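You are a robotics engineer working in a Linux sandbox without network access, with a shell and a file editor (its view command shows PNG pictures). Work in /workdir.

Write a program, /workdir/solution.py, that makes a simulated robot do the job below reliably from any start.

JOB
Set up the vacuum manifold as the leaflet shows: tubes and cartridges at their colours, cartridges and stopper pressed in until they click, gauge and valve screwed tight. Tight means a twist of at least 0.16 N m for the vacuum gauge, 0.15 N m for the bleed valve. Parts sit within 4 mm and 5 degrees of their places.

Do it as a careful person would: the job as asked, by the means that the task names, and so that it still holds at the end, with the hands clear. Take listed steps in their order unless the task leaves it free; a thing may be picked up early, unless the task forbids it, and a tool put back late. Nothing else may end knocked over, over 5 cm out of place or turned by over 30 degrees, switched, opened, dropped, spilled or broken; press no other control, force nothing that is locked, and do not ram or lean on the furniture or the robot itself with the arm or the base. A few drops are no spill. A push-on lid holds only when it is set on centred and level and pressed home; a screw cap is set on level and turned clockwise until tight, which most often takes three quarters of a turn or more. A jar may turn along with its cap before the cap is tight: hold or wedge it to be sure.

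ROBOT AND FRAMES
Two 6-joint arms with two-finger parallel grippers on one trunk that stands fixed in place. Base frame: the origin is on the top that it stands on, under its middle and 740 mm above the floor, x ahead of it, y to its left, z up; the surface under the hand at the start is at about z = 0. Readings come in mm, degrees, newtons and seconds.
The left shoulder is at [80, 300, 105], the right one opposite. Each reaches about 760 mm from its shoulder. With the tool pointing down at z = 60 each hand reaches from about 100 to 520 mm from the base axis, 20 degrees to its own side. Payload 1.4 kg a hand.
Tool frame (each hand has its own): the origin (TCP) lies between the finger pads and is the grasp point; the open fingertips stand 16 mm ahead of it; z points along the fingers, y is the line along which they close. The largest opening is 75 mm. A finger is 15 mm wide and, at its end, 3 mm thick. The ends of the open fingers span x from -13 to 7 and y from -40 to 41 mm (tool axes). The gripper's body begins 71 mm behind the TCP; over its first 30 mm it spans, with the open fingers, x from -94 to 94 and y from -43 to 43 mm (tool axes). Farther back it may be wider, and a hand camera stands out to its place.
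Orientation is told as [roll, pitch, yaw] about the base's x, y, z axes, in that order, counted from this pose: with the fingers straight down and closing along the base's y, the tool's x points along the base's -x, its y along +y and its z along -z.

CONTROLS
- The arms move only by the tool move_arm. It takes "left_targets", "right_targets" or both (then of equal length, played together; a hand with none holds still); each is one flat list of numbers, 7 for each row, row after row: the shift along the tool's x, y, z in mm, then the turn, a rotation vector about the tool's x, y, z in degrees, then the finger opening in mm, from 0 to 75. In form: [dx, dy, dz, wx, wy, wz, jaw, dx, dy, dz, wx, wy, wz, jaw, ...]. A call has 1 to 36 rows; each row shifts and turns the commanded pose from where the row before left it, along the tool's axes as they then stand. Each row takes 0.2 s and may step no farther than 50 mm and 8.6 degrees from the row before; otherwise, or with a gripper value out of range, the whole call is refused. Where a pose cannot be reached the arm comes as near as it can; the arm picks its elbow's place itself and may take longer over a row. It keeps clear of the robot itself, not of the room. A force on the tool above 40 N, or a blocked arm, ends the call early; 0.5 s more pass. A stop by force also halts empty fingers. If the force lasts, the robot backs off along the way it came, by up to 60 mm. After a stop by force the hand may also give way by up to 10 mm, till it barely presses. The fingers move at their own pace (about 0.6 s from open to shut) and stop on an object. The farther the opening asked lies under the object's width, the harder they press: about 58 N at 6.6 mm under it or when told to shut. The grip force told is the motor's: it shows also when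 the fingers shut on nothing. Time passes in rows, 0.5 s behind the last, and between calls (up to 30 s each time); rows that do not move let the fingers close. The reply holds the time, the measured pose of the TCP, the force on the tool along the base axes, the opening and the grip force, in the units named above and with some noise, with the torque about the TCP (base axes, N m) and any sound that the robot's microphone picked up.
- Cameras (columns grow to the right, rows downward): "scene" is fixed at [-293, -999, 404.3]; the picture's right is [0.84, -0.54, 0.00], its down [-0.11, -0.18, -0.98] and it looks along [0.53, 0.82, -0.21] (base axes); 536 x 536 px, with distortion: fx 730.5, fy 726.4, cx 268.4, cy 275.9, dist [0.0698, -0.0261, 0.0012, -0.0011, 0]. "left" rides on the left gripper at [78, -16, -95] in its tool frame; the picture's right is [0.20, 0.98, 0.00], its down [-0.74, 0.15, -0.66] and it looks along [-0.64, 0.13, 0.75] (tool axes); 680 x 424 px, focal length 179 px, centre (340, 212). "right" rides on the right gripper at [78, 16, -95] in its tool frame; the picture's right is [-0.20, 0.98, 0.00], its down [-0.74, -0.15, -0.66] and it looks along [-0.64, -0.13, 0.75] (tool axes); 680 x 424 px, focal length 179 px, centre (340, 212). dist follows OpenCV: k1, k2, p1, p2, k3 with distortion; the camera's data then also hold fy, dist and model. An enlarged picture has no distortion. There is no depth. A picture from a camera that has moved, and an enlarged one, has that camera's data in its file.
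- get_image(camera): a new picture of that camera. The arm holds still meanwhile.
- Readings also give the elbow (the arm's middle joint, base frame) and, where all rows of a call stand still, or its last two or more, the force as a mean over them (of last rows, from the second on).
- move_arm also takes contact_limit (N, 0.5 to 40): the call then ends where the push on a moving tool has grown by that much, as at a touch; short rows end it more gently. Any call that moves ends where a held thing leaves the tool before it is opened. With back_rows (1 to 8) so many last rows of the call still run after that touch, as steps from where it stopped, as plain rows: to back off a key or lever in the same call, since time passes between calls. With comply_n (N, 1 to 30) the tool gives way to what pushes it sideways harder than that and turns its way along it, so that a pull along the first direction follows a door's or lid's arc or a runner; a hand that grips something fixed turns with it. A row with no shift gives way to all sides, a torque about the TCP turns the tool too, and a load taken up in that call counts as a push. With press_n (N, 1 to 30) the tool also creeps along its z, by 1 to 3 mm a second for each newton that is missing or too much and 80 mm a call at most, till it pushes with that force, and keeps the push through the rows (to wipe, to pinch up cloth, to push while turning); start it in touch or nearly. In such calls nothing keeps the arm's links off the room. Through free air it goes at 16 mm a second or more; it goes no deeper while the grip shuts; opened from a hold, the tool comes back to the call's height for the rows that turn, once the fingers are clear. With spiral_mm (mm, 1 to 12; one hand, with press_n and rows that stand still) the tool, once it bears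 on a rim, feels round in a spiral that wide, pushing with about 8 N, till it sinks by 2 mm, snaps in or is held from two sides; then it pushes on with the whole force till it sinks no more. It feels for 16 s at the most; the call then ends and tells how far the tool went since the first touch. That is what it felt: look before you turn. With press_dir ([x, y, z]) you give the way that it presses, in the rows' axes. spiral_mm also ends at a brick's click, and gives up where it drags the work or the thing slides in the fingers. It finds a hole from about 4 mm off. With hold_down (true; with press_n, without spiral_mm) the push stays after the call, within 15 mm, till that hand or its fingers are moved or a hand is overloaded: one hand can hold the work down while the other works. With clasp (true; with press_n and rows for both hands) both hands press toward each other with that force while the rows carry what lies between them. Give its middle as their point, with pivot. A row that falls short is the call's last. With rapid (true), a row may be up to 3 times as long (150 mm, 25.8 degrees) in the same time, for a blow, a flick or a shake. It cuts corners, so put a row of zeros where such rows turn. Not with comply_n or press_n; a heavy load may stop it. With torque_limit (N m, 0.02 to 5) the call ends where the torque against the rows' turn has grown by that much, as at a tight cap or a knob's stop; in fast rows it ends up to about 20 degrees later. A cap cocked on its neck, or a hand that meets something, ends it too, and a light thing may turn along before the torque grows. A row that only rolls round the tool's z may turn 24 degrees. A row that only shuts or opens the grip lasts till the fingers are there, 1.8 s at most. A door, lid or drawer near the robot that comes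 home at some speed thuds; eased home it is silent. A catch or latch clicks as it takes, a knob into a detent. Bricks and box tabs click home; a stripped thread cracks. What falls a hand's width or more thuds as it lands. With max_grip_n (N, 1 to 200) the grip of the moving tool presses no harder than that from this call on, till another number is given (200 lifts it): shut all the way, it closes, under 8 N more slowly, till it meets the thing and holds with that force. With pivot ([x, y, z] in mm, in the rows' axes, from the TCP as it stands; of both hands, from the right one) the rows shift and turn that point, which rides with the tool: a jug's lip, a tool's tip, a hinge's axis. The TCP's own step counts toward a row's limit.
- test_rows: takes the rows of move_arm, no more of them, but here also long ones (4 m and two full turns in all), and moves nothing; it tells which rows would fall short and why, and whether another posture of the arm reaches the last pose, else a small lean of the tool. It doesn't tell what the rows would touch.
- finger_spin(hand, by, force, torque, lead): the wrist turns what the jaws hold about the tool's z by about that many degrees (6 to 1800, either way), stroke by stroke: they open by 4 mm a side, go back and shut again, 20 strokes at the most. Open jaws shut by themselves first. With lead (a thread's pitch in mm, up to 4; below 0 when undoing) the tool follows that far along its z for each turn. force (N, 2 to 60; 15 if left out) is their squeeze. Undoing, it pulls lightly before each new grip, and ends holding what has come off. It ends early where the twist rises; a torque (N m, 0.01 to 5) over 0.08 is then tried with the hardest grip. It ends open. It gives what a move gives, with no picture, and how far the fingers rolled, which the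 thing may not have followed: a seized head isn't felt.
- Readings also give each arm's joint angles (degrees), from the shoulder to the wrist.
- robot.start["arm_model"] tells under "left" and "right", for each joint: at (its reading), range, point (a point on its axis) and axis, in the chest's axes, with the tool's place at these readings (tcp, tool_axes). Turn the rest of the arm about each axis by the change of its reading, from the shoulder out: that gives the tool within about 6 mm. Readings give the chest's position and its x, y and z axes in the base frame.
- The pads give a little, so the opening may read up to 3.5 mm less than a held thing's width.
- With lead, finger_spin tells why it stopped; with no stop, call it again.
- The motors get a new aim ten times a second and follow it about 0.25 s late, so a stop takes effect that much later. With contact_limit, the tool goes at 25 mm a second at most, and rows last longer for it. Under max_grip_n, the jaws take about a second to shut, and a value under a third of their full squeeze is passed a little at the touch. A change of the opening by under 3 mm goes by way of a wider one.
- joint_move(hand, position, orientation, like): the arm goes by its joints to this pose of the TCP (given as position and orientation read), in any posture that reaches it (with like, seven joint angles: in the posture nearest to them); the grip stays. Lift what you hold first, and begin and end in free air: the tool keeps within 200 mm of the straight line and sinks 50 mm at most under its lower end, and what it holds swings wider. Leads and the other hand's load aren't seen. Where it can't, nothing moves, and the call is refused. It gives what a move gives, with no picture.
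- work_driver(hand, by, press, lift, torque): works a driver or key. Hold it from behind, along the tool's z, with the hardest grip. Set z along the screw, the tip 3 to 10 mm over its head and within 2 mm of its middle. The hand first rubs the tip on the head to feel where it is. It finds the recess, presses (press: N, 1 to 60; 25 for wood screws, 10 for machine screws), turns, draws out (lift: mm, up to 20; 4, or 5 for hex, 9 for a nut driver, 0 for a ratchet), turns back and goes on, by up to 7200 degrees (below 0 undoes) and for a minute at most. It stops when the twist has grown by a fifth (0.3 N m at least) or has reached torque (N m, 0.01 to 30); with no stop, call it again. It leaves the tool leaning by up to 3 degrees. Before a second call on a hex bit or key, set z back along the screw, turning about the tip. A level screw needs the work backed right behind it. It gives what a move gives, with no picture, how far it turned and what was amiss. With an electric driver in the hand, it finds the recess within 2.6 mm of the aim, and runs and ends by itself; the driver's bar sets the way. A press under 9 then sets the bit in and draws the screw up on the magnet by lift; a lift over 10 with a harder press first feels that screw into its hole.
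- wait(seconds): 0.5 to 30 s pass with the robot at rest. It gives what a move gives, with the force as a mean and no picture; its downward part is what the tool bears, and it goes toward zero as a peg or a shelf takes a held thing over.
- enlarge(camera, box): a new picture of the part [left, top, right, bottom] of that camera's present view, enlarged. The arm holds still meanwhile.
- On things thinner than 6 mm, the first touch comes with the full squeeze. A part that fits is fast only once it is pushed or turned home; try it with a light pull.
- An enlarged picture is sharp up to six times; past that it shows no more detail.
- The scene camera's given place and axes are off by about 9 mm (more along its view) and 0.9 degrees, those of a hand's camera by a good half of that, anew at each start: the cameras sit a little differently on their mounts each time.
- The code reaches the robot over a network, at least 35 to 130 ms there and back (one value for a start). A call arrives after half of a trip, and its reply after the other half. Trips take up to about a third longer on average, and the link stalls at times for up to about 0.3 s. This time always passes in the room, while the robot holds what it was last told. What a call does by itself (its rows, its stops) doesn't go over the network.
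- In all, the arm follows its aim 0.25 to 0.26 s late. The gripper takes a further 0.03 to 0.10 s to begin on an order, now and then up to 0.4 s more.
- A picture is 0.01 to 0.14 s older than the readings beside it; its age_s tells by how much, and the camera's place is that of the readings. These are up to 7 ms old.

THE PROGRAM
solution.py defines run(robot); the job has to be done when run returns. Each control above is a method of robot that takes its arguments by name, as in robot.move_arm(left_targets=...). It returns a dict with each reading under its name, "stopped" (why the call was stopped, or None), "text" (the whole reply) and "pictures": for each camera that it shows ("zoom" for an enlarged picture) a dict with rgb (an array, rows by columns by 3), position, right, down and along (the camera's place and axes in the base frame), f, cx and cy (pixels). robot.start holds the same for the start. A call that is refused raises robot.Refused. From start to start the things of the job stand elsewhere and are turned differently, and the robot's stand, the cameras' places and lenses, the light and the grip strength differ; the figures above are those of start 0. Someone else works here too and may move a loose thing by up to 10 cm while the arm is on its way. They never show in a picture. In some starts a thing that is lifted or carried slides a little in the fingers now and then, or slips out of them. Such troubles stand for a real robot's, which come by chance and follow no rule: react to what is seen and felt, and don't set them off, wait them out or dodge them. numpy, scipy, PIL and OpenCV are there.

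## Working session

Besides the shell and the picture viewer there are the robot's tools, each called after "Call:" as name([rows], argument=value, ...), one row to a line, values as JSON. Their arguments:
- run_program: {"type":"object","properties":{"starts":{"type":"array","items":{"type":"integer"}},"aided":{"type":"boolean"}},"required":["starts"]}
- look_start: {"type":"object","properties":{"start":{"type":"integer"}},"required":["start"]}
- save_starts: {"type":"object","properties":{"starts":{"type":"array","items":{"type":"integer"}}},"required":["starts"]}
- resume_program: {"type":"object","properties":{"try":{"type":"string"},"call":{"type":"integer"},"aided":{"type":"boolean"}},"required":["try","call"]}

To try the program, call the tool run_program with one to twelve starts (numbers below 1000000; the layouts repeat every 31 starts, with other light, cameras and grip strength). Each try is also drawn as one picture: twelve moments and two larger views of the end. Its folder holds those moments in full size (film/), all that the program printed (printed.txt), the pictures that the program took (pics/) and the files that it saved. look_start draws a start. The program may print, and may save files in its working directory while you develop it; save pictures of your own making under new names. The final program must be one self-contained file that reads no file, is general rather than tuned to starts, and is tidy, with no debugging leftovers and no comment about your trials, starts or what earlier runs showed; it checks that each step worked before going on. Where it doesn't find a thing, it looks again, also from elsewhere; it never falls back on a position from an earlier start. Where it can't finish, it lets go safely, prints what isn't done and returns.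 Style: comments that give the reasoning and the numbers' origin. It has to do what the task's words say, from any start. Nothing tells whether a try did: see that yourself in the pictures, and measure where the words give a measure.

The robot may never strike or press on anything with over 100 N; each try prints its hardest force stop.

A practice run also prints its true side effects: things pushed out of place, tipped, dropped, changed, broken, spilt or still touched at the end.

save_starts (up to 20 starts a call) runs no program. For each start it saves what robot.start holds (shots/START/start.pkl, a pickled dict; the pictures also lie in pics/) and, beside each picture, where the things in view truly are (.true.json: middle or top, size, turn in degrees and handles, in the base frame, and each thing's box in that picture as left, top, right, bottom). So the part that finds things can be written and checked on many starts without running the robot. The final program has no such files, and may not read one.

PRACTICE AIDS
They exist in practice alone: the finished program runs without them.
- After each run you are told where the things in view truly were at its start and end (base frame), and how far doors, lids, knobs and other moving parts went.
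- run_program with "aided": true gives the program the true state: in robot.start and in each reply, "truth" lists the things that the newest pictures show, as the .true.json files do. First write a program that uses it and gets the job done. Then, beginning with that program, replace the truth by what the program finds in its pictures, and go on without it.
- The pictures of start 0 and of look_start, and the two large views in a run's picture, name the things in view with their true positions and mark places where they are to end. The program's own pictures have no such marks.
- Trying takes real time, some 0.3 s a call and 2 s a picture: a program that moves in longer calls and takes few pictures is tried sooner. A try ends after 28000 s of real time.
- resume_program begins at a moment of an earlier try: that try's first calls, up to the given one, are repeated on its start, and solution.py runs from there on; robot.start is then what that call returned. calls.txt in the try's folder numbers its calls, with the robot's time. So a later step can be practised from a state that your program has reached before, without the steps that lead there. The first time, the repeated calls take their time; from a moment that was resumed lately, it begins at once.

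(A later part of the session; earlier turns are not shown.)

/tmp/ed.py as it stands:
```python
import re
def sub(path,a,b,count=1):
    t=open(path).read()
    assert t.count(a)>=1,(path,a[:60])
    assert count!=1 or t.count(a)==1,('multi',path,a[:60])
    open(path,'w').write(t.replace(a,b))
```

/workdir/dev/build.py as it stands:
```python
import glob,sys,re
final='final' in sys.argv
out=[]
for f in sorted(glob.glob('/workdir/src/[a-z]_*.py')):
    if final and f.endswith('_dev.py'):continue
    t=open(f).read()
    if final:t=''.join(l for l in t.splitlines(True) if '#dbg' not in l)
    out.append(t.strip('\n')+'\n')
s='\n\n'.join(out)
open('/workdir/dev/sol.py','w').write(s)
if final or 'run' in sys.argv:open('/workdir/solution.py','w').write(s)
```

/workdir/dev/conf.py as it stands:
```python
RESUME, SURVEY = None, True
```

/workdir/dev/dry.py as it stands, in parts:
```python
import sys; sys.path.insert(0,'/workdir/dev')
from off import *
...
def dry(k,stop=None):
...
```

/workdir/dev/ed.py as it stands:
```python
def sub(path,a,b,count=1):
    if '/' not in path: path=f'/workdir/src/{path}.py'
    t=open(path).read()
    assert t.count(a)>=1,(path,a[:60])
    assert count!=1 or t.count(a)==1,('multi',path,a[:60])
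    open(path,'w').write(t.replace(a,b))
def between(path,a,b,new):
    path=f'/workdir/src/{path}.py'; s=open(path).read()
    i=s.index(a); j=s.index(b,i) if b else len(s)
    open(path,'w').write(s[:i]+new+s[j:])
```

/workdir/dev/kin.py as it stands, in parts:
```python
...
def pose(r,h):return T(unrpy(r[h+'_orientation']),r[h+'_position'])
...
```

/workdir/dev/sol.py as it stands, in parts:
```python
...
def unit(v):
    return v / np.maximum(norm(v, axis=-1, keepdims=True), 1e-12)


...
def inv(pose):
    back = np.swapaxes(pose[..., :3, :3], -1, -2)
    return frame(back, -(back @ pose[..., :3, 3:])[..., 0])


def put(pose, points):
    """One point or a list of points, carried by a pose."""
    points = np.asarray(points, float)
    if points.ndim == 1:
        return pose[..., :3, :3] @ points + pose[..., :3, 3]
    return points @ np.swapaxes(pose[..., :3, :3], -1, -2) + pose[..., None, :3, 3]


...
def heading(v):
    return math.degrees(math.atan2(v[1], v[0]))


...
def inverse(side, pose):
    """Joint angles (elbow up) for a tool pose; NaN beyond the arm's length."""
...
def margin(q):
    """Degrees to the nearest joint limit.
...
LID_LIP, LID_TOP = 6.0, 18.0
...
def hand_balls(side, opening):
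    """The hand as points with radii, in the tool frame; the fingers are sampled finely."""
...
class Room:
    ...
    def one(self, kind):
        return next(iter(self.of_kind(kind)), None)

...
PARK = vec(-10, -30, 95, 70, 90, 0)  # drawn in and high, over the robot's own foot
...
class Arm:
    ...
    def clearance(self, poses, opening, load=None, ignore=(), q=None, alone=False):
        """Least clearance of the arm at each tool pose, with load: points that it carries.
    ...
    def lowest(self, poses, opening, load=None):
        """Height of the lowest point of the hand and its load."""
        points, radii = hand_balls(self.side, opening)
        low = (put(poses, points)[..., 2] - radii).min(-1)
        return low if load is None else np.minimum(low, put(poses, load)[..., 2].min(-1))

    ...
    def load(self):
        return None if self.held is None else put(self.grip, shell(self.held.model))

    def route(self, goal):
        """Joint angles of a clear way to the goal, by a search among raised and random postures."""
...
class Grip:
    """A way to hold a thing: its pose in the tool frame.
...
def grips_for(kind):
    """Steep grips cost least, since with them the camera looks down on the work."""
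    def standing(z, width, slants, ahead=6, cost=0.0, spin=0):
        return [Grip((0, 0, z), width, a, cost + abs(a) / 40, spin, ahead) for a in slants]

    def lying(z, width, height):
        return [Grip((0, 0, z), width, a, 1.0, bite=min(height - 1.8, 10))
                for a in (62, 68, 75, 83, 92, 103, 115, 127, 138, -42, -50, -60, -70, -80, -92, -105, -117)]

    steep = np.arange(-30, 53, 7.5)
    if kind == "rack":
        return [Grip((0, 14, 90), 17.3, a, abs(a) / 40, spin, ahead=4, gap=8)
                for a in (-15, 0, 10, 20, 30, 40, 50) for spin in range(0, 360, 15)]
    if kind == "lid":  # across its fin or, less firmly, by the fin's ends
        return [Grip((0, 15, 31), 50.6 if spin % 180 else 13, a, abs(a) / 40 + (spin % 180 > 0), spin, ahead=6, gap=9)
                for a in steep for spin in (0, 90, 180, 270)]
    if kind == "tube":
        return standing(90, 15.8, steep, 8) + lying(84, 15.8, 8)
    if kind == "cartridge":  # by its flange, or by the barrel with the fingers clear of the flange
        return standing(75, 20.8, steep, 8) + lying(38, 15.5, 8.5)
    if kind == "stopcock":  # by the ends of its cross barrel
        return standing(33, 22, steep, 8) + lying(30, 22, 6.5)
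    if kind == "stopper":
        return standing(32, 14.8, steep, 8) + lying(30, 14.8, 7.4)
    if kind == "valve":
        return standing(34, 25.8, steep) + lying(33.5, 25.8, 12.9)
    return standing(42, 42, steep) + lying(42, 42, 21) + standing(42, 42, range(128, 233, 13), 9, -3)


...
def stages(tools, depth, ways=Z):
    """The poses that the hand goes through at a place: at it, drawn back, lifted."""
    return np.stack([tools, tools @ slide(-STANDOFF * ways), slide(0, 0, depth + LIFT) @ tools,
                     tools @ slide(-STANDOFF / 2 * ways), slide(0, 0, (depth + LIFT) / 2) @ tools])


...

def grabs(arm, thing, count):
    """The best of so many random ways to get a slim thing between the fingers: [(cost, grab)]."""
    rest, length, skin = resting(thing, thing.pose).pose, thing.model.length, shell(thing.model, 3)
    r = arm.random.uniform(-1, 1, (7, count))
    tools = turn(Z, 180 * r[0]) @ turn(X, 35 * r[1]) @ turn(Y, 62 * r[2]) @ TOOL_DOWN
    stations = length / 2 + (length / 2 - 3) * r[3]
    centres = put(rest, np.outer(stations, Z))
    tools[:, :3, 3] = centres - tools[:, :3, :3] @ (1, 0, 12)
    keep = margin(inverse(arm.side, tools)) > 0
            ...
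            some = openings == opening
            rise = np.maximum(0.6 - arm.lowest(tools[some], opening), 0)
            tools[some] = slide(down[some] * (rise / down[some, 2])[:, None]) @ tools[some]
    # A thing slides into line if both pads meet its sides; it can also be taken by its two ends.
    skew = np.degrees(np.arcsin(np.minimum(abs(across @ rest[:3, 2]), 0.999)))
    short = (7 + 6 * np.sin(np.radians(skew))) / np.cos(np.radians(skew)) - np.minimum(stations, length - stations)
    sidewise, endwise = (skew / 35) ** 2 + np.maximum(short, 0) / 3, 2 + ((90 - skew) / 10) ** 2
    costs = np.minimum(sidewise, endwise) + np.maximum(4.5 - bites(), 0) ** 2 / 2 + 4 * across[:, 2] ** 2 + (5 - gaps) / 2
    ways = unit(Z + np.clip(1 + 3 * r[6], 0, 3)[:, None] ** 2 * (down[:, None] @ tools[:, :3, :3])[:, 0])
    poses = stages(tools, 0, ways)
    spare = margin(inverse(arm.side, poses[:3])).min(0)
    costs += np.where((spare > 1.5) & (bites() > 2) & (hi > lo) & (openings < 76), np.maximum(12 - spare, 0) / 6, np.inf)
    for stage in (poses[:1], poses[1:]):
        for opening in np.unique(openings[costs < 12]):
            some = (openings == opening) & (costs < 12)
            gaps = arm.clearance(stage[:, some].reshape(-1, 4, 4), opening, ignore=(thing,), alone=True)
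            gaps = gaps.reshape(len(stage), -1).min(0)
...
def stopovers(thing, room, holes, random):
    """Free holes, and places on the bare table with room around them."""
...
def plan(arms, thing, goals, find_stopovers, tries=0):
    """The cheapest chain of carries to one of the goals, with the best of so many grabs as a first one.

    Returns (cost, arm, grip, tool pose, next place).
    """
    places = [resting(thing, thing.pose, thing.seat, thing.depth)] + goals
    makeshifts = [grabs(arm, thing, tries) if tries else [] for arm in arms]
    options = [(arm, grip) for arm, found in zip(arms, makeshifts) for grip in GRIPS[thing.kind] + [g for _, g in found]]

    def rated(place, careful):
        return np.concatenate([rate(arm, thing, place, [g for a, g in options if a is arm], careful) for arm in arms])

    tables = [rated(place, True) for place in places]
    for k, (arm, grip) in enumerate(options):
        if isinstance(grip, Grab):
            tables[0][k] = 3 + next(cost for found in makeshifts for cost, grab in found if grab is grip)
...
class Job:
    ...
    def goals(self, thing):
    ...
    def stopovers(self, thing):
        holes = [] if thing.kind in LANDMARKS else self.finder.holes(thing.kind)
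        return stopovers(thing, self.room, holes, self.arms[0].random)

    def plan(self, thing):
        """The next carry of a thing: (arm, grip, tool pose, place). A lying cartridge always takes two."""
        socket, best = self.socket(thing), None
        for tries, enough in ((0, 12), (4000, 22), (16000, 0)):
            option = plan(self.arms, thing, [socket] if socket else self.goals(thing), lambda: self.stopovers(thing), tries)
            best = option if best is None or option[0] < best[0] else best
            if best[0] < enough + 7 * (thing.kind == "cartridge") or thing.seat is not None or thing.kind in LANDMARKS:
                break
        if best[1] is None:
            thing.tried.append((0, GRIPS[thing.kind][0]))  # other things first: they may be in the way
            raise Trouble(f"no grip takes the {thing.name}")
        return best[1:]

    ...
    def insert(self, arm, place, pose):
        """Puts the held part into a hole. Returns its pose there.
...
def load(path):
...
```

```bash
cd /workdir && cat > /tmp/w/e4.py <<'EOF'
import sys; sys.path.insert(0,'/workdir/dev')
from ed import *
sub('h_plan','''    ways = unit(Z + np.clip(1 + 3''','''    # Fingers that point along the thing could not lay it down.
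    costs += np.maximum(np.degrees(np.arcsin(abs(tools[:, :3, 2] @ rest[:3, 2]) * 0.999)) - 40, 0) ** 2 / 60
    ways = unit(Z + np.clip(1 + 3''')
sub('h_plan','''        return [Grip((0, 15, 31), 50.6 if spin % 180 else 13, a, abs(a) / 40 + (spin % 180 > 0), spin, ahead=6, gap=9)
                for a in steep for spin in (0, 90, 180, 270)]''','''        return [Grip((0, 15, 31), 50.6 if spin % 180 else 13, a, abs(a) / 40 + (spin % 180 > 0), spin, ahead=6, gap=9)
                for a in (*steep, 58) for spin in (0, 90, 180, 270)]''')
EOF
python3 /tmp/w/e4.py && python3 dev/build.py
(timeout 550 python3 dev/dry.py 15 0 1 2 3 4 5 6 > /tmp/w/f1.txt 2>&1 & timeout 550 python3 dev/dry.py 9 7 8 10 11 12 13 > /tmp/w/f2.txt 2>&1; wait; cat /tmp/w/f1.txt /tmp/w/f2.txt | cut -c1-260); grep -n "def lid_model" -A22 src/c_parts.py
```

```text
15 FAIL lid [389. 908.  -1.] hd 0
15 stopc(563,272) 12 G3 5s; stopc(178,409) 12 G5 6s; stopc(139,309) 13 G6 3s; stopp(199,169) 20 G12 3s; cartr(312,221) 20 G4 4s; cartr(314,375) 27 G13 4s; cartr(284,354) 28 G14 12s
0 stopc(488,132) 12 G4 3s; stopp(332,-490) 23 G15 3s; cartr(490,40) 18 G4 9s; cartr(384,-300) 19 10s
1 stopc(462,161) 11 G4 3s
2 stopc(408,26) 12 G4 2s; stopc(498,-124) 12 G5 4s; cartr(368,-137) 22 G8 8s; cartr(477,-411) 15 3s
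3 stopc(589,-147) 12 G4 2s; cartr(368,-122) 15 3s; cartr(356,21) 16 2s; cartr(387,54) 19 G5 8s; cartr(358,-254) 18 3s
4 cartr(351,-145) 16 3s
5 stopc(324,-472) 13 G5 2s; stopc(98,-405) 12 G4 2s; cartr(360,-540) 15 4s
6 stopc(349,-32) 17 G10 6s; stopc(186,265) 11 G3 2s; cartr(473,2) 19 G4 9s; cartr(384,-342) 16 4s
9 gauge(152,-24) 14 G3 15s; stopc(457,123) 13 G5 3s; stopc(471,177) 12 G4 3s; stopc(219,344) 11 G3 4s; cartr(379,-240) 20 11s; cartr(430,25) 26 G8 8s; cartr(347,-39) 25 G11 4s
7 valve(350,-477) 15 G4 4s; stopc(429,-164) 18 G11 4s; stopp(346,-238) 15 G7 2s; cartr(356,-242) 18 G4 7s; cartr(372,-524) 15 4s
8 stopc(436,-66) 11 G4 4s; stopc(425,23) 13 G6 3s; stopc(485,-166) 13 G6 4s; stopc(382,-216) 15 G8 2s; cartr(404,-154) 15 3s; cartr(320,-212) 28 G14 17s
10 stopc(153,-282) 12 G5 2s; stopc(247,-55) 21 G13 3s; stopp(133,-362) 13 G5 2s; cartr(346,-91) 16 3s
11 stopc(427,-66) 22 G15 5s; stopp(136,-278) 13 G4 2s; stopc(539,-299) 13 G5 2s; cartr(367,-153) 18 G5 6s
12 stopp(503,-431) 23 G16 3s; cartr(464,1) 18 5s
13 valve(358,-198) 15 G4 4s; stopc(498,6) 17 G8 3s; cartr(443,18) 19 4s; cartr(366,-148) 16 4s
36:def lid_model():
37-    m = Model(3.0)
38-    m.box((-114, -54, LID_LIP), (114, 54, LID_TOP))
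39-    m.box((-25.3, 8.5, LID_TOP), (25.3, 21.5, 43), edges=False)
40-    m.gap = 1.6
41-    for x, y, radius in [(x, PORT_Y, 3.3) for x in PORTS] + [(*THREADS["gauge"], 5.25), (*THREADS["valve"], 4.2)]:
42-        m.ring(slide(x, y, 0), LID_TOP, radius)
43-    m.gap = 2.2
44-    m.marks = [((x, -45.1, LID_TOP), colour) for x, colour in zip(PORTS, COLOURS)]
45-    for x in PORTS[:5]:
46-        m.rectangle(x, -45.1, LID_TOP, 21.5, 9.3)
47-    return m
48-
49-
50-def tank_model():
51-    """Of the clear tank only the outer contour shows reliably, and that faintly. Its corners are round."""
52-    m = Model(3.0, faint=1.0)
53-    for z in (0, TANK_TOP):
54-        m.rectangle(0, 0, z, 222, 102, trim=10)
55-    for x, y in itertools.product((-104, 104), (-44, 44)):
56-        m.cone(0, TANK_TOP, 7, rims=(0, 0), place=slide(x, y, 0), opaque=False)
57-    m.contour, m.bulk = [hull(np.vstack(m.pieces))], []
58-    for s in (1, -1):
```

```bash
cd /workdir && cat > /tmp/w/d3.py <<'EOF'
import sys; sys.path.insert(0,'/workdir/dev')
from dry import *
job,t=dry(15,lambda t:t.kind=='lid')
print(t.pose.round(2), heading(t.pose[:3,0]))
arm=job.arms[0]
for spin in (0,90,180,270):
  for x in (-18,0,18):
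   for z in (31,36):
    for a in (45,52,58,64,70,76):
        g=Grip((x*(spin%180==0),15,z),50.6 if spin%180 else 13,a,0,spin,ahead=10,gap=9)
        tool=t.pose@g.tool; st=stages(tool[None],0)[:,0]
        m=margin(inverse(1,st))
        if m.min()>-20:
            gap=arm.clearance(st,g.opening,ignore=(t,),alone=True)
            pts,rad=hand_balls(1,g.opening); loc=put(inv(t.pose)@tool,pts); over=(abs(loc[:,0])<114)&(abs(loc[:,1])<54)
            print(spin,x,z,a,m.round(),gap.round(),arm.lowest(tool,g.opening).round(),(loc[over,2]-rad[over]).min().round(1)-LID_TOP)
EOF
python3 /tmp/w/d3.py 2>&1 | tail -50 | cut -c1-200; python3 - <<'EOF'
import json,glob
for f in sorted(glob.glob('/workdir/shots/*/pics/*scene*.true.json')+glob.glob('/workdir/shots/*/*scene*.true.json')):
    d=json.load(open(f))
    L=d if isinstance(d,list) else d.get('things',d)
    print(f.split('/')[3],[(x['name'],x.get('middle') or x.get('top'),x.get('turn')) for x in L if 'lid' in x['name']])
EOF
```

```text
[[  1.    0.3   0.  388.7]
 [ -0.3   1.    0.  908. ]
 [  0.    0.    1.   -1. ]
 [  0.    0.    0.    1. ]] -16.92152847765094
270 -18 31 58 [10. 33.  5. 24.  7.] [12. 33. 26. 22. 19.] 5.0 4.699999999999999
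270 -18 31 64 [28. 46. 27. 38. 28.] [-3. 14. 11.  6.  4.] -10.0 5.0
270 -18 31 70 [39. 55. 38. 48. 39.] [-18.  -4.  -4. -11. -11.] -25.0 5.300000000000001
270 -18 31 76 [46. 58. 46. 55. 46.] [-32. -22. -18. -27. -25.] -39.0 5.699999999999999
270 -18 36 58 [ 8. 33.  2. 23.  6.] [17. 38. 31. 27. 24.] 10.0 9.7
270 -18 36 64 [28. 46. 26. 38. 27.] [ 2. 19. 16. 11.  9.] -5.0 10.0
270 -18 36 70 [39. 55. 38. 47. 38.] [-13.   1.   1.  -6.  -6.] -20.0 10.3
270 -18 36 76 [46. 59. 45. 54. 46.] [-27. -17. -13. -22. -20.] -34.0 10.7
270 0 31 58 [10. 33.  5. 24.  7.] [12. 33. 26. 22. 19.] 5.0 4.699999999999999
270 0 31 64 [28. 46. 27. 38. 28.] [-3. 14. 11.  6.  4.] -10.0 5.0
270 0 31 70 [39. 55. 38. 48. 39.] [-18.  -4.  -4. -11. -11.] -25.0 5.300000000000001
270 0 31 76 [46. 58. 46. 55. 46.] [-32. -22. -18. -27. -25.] -39.0 5.699999999999999
270 0 36 58 [ 8. 33.  2. 23.  6.] [17. 38. 31. 27. 24.] 10.0 9.7
270 0 36 64 [28. 46. 26. 38. 27.] [ 2. 19. 16. 11.  9.] -5.0 10.0
270 0 36 70 [39. 55. 38. 47. 38.] [-13.   1.   1.  -6.  -6.] -20.0 10.3
270 0 36 76 [46. 59. 45. 54. 46.] [-27. -17. -13. -22. -20.] -34.0 10.7
270 18 31 58 [10. 33.  5. 24.  7.] [12. 33. 26. 22. 19.] 5.0 4.699999999999999
270 18 31 64 [28. 46. 27. 38. 28.] [-3. 14. 11.  6.  4.] -10.0 5.0
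270 18 31 70 [39. 55. 38. 48. 39.] [-18.  -4.  -4. -11. -11.] -25.0 5.300000000000001
270 18 31 76 [46. 58. 46. 55. 46.] [-32. -22. -18. -27. -25.] -39.0 5.699999999999999
270 18 36 58 [ 8. 33.  2. 23.  6.] [17. 38. 31. 27. 24.] 10.0 9.7
270 18 36 64 [28. 46. 26. 38. 27.] [ 2. 19. 16. 11.  9.] -5.0 10.0
270 18 36 70 [39. 55. 38. 47. 38.] [-13.   1.   1.  -6.  -6.] -20.0 10.3
270 18 36 76 [46. 59. 45. 54. 46.] [-27. -17. -13. -22. -20.] -34.0 10.7
0 [('manifold lid', None, None)]
1 [('manifold lid', None, None)]
10 [('manifold lid', None, None)]
11 [('manifold lid', None, None)]
12 [('manifold lid', None, None)]
13 [('manifold lid', None, None)]
14 [('manifold lid', None, None)]
15 [('manifold lid', None, None)]
16 [('manifold lid', None, None)]
17 [('manifold lid', None, None)]
18 [('manifold lid', None, None)]
19 [('manifold lid', None, None)]
2 [('manifold lid', None, None)]
3 [('manifold lid', None, None)]
4 [('manifold lid', None, None)]
5 [('manifold lid', None, None)]
6 [('manifold lid', None, None)]
7 [('manifold lid', None, None)]
8 [('manifold lid', None, None)]
9 [('manifold lid', None, None)]
```

```bash
cd /workdir && cat > /tmp/w/e5.py <<'EOF'
import sys; sys.path.insert(0,'/workdir/dev')
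from ed import *
sub('h_plan','''        return [Grip((0, 15, 31), 50.6 if spin % 180 else 13, a, abs(a) / 40 + (spin % 180 > 0), spin, ahead=6, gap=9)
                for a in (*steep, 58) for spin in (0, 90, 180, 270)]''','''        return [Grip((0, 15, 31 + 2 * (a > 53)), 50.6 if spin % 180 else 13, a, abs(a) / 40 + (spin % 180 > 0), spin,
                     ahead=11 if a > 53 else 6, gap=9) for a in (*steep, 56, 58, 60) for spin in (0, 90, 180, 270)]''')
EOF
python3 /tmp/w/e5.py && python3 dev/build.py; python3 dev/dry.py 15 | cut -c1-200;  python3 - <<'EOF'
import json,glob
first=True
for k in range(20):
  out={}
  for f in sorted(glob.glob(f'/workdir/shots/{k}/**/*.true.json',recursive=True)):
    d=json.load(open(f))
    L=d if isinstance(d,list) else d.get('things',d)
    for x in L:
        if first: print(x); first=False
        if x['name'] in('manifold lid',) or 'rack' in x['name']:
            out[x['name']]={a:b for a,b in x.items() if a not in('name','box','size','size_mm','handles','box_px')}
  print(k,[[round(v) for v in list(o.values())[0]] for o in out.values()])
EOF
```

```text
15 stopc(563,272) 12 G3 3s; stopc(178,409) 12 G5 4s; stopc(139,309) 13 G6 3s; stopp(199,169) 20 G12 3s; cartr(312,221) 20 G4 3s; cartr(314,375) 27 G13 3s; cartr(284,354) 28 G14 9s
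{'name': 'collection rack', 'centre': [262.0, 383.0, 53.0], 'size': [200.0, 82.0, 105.0], 'yaw': 164.0, 'tilt': 0, 'foot_top_z': [0.0, 105.0], 'box': [369, 0, 611, 162]}
0 [[262, 383, 53], [505, 549, 22]]
1 [[288, 434, 53], [453, 384, 22]]
2 [[235, 253, 53], [427, 267, 22]]
3 [[187, 524, 53], [404, 504, 22]]
4 [[241, 400, 53], [431, 387, 22]]
5 [[263, 102, 53], [346, 277, 22]]
6 [[195, 449, 53], [443, 391, 22]]
7 [[148, 127, 53], [414, 250, 22]]
8 [[170, 111, 53], [432, 332, 22]]
9 [[210, 521, 53], [478, 547, 22]]
10 [[222, 436, 53], [431, 519, 22]]
11 [[239, 274, 53], [487, 363, 22]]
12 [[203, 409, 53], [436, 430, 22]]
13 [[289, 416, 53], [457, 380, 22]]
14 [[91, 666, 53], [329, 722, 22]]
15 [[103, 644, 53], [383, 911, 22]]
16 [[89, 679, 53], [441, 852, 22]]
17 [[97, 689, 53], [342, 791, 22]]
18 [[161, 673, 53], [203, 871, 22]]
19 [[260, 396, 53], [524, 470, 22]]
```

```bash
cd /workdir && cat > /tmp/w/d4.py <<'EOF'
import sys; sys.path.insert(0,'/workdir/dev')
from dry import *
import resource,tracemalloc
job,t=dry(9,lambda t:t.kind=='cartridge' and t.seat is None)
print(resource.getrusage(0).ru_maxrss//1000)
tracemalloc.start()
for f in (lambda: grabs(job.arms[1],t,16000), lambda: job.stopovers(t), lambda: plan(job.arms,t,job.goals(t),lambda: job.stopovers(t),0), lambda: job.arms[0].route(PARK+(60,0,0,0,0,0))):
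    tracemalloc.reset_peak(); t0=time.time(); f(); print(tracemalloc.get_traced_memory()[1]//1e6, round(time.time()-t0,1))
EOF
python3 /tmp/w/d4.py 2>&1 | tail; free -m; df -h /workdir | tail -1; du -sh runs
```

```text
202
193.0 1.0
39.0 0.1
39.0 7.5
2.0 0.1
               total        used        free      shared  buff/cache   available
Mem:            3984         348        3212          13         666        3636
Swap:              0           0           0
/dev/vda        252G  7.9G   74G  10% /
6.4G	runs
```

```bash
cd /workdir && cat > /tmp/w/e6.py <<'EOF'
import sys; sys.path.insert(0,'/workdir/dev')
from ed import *
sub('h_plan','def grabs(arm, thing, count):','def grabs(arm, thing, count=4000):')
sub('h_plan','''    makeshifts = [grabs(arm, thing, tries) if tries else [] for arm in arms]
''','''    makeshifts = [sorted((g for _ in range(tries) for g in grabs(arm, thing)), key=lambda g: g[0])[:8] for arm in arms]
''')
sub('h_plan','with the best of so many grabs as a first one.','with so many tries to find a grab as a first one.')
sub('j_job','((0, 12), (4000, 22), (16000, 0))','((0, 12), (1, 22), (4, 0))')
EOF
python3 /tmp/w/e6.py && echo 'RESUME, SURVEY = None, False' > dev/conf.py && python3 dev/build.py run; (timeout 500 python3 dev/fake.py -q 026_start4 2>&1 | head -20 > /tmp/w/f1.txt & timeout 500 python3 dev/fake.py -q 017_start15 2>&1 | head -20 > /tmp/w/f2.txt; wait; cut -c1-200 /tmp/w/f1.txt /tmp/w/f2.txt); rm -rf /tmp/w/src_027; cp -r src /tmp/w/src_027
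```

```text
   UNREACHABLE 449 [ 70.3  49.   24.9  80.6 123.4  48.4] ['advance', 'face_front', 'leave', 'line', 'follow', 'send'] [286. 159. 191.] 2.944671424567872
  512 green cartridge cost 11.2 right slant -50 w 16 at [ 409. -345.    9.]
  529 blue cartridge cost 25.8 left slant 0 w 0 at [ 351. -145.    9.]
026_start4 calls 568 rows 3217 cpu 59
  296 stopcock cost 12.7 left slant 0 w 0 at [563. 272.   5.]
  343 stopcock cost 12.9 left slant 0 w 0 at [178. 409.   6.]
  389 stopcock cost 12.8 left slant 0 w 0 at [139. 309.   6.]
  434 stopper cost 21.3 left slant 0 w 0 at [199. 169.   7.]
  517 red cartridge cost 22.6 right slant 0 w 0 at [312. 221.   8.]
  570 yellow cartridge cost 26.5 left slant 0 w 0 at [314. 375.   8.]
  604 blue cartridge cost 26.1 left slant 0 w 0 at [284. 354.   8.]
017_start15 calls 640 rows 3412 cpu 90
```

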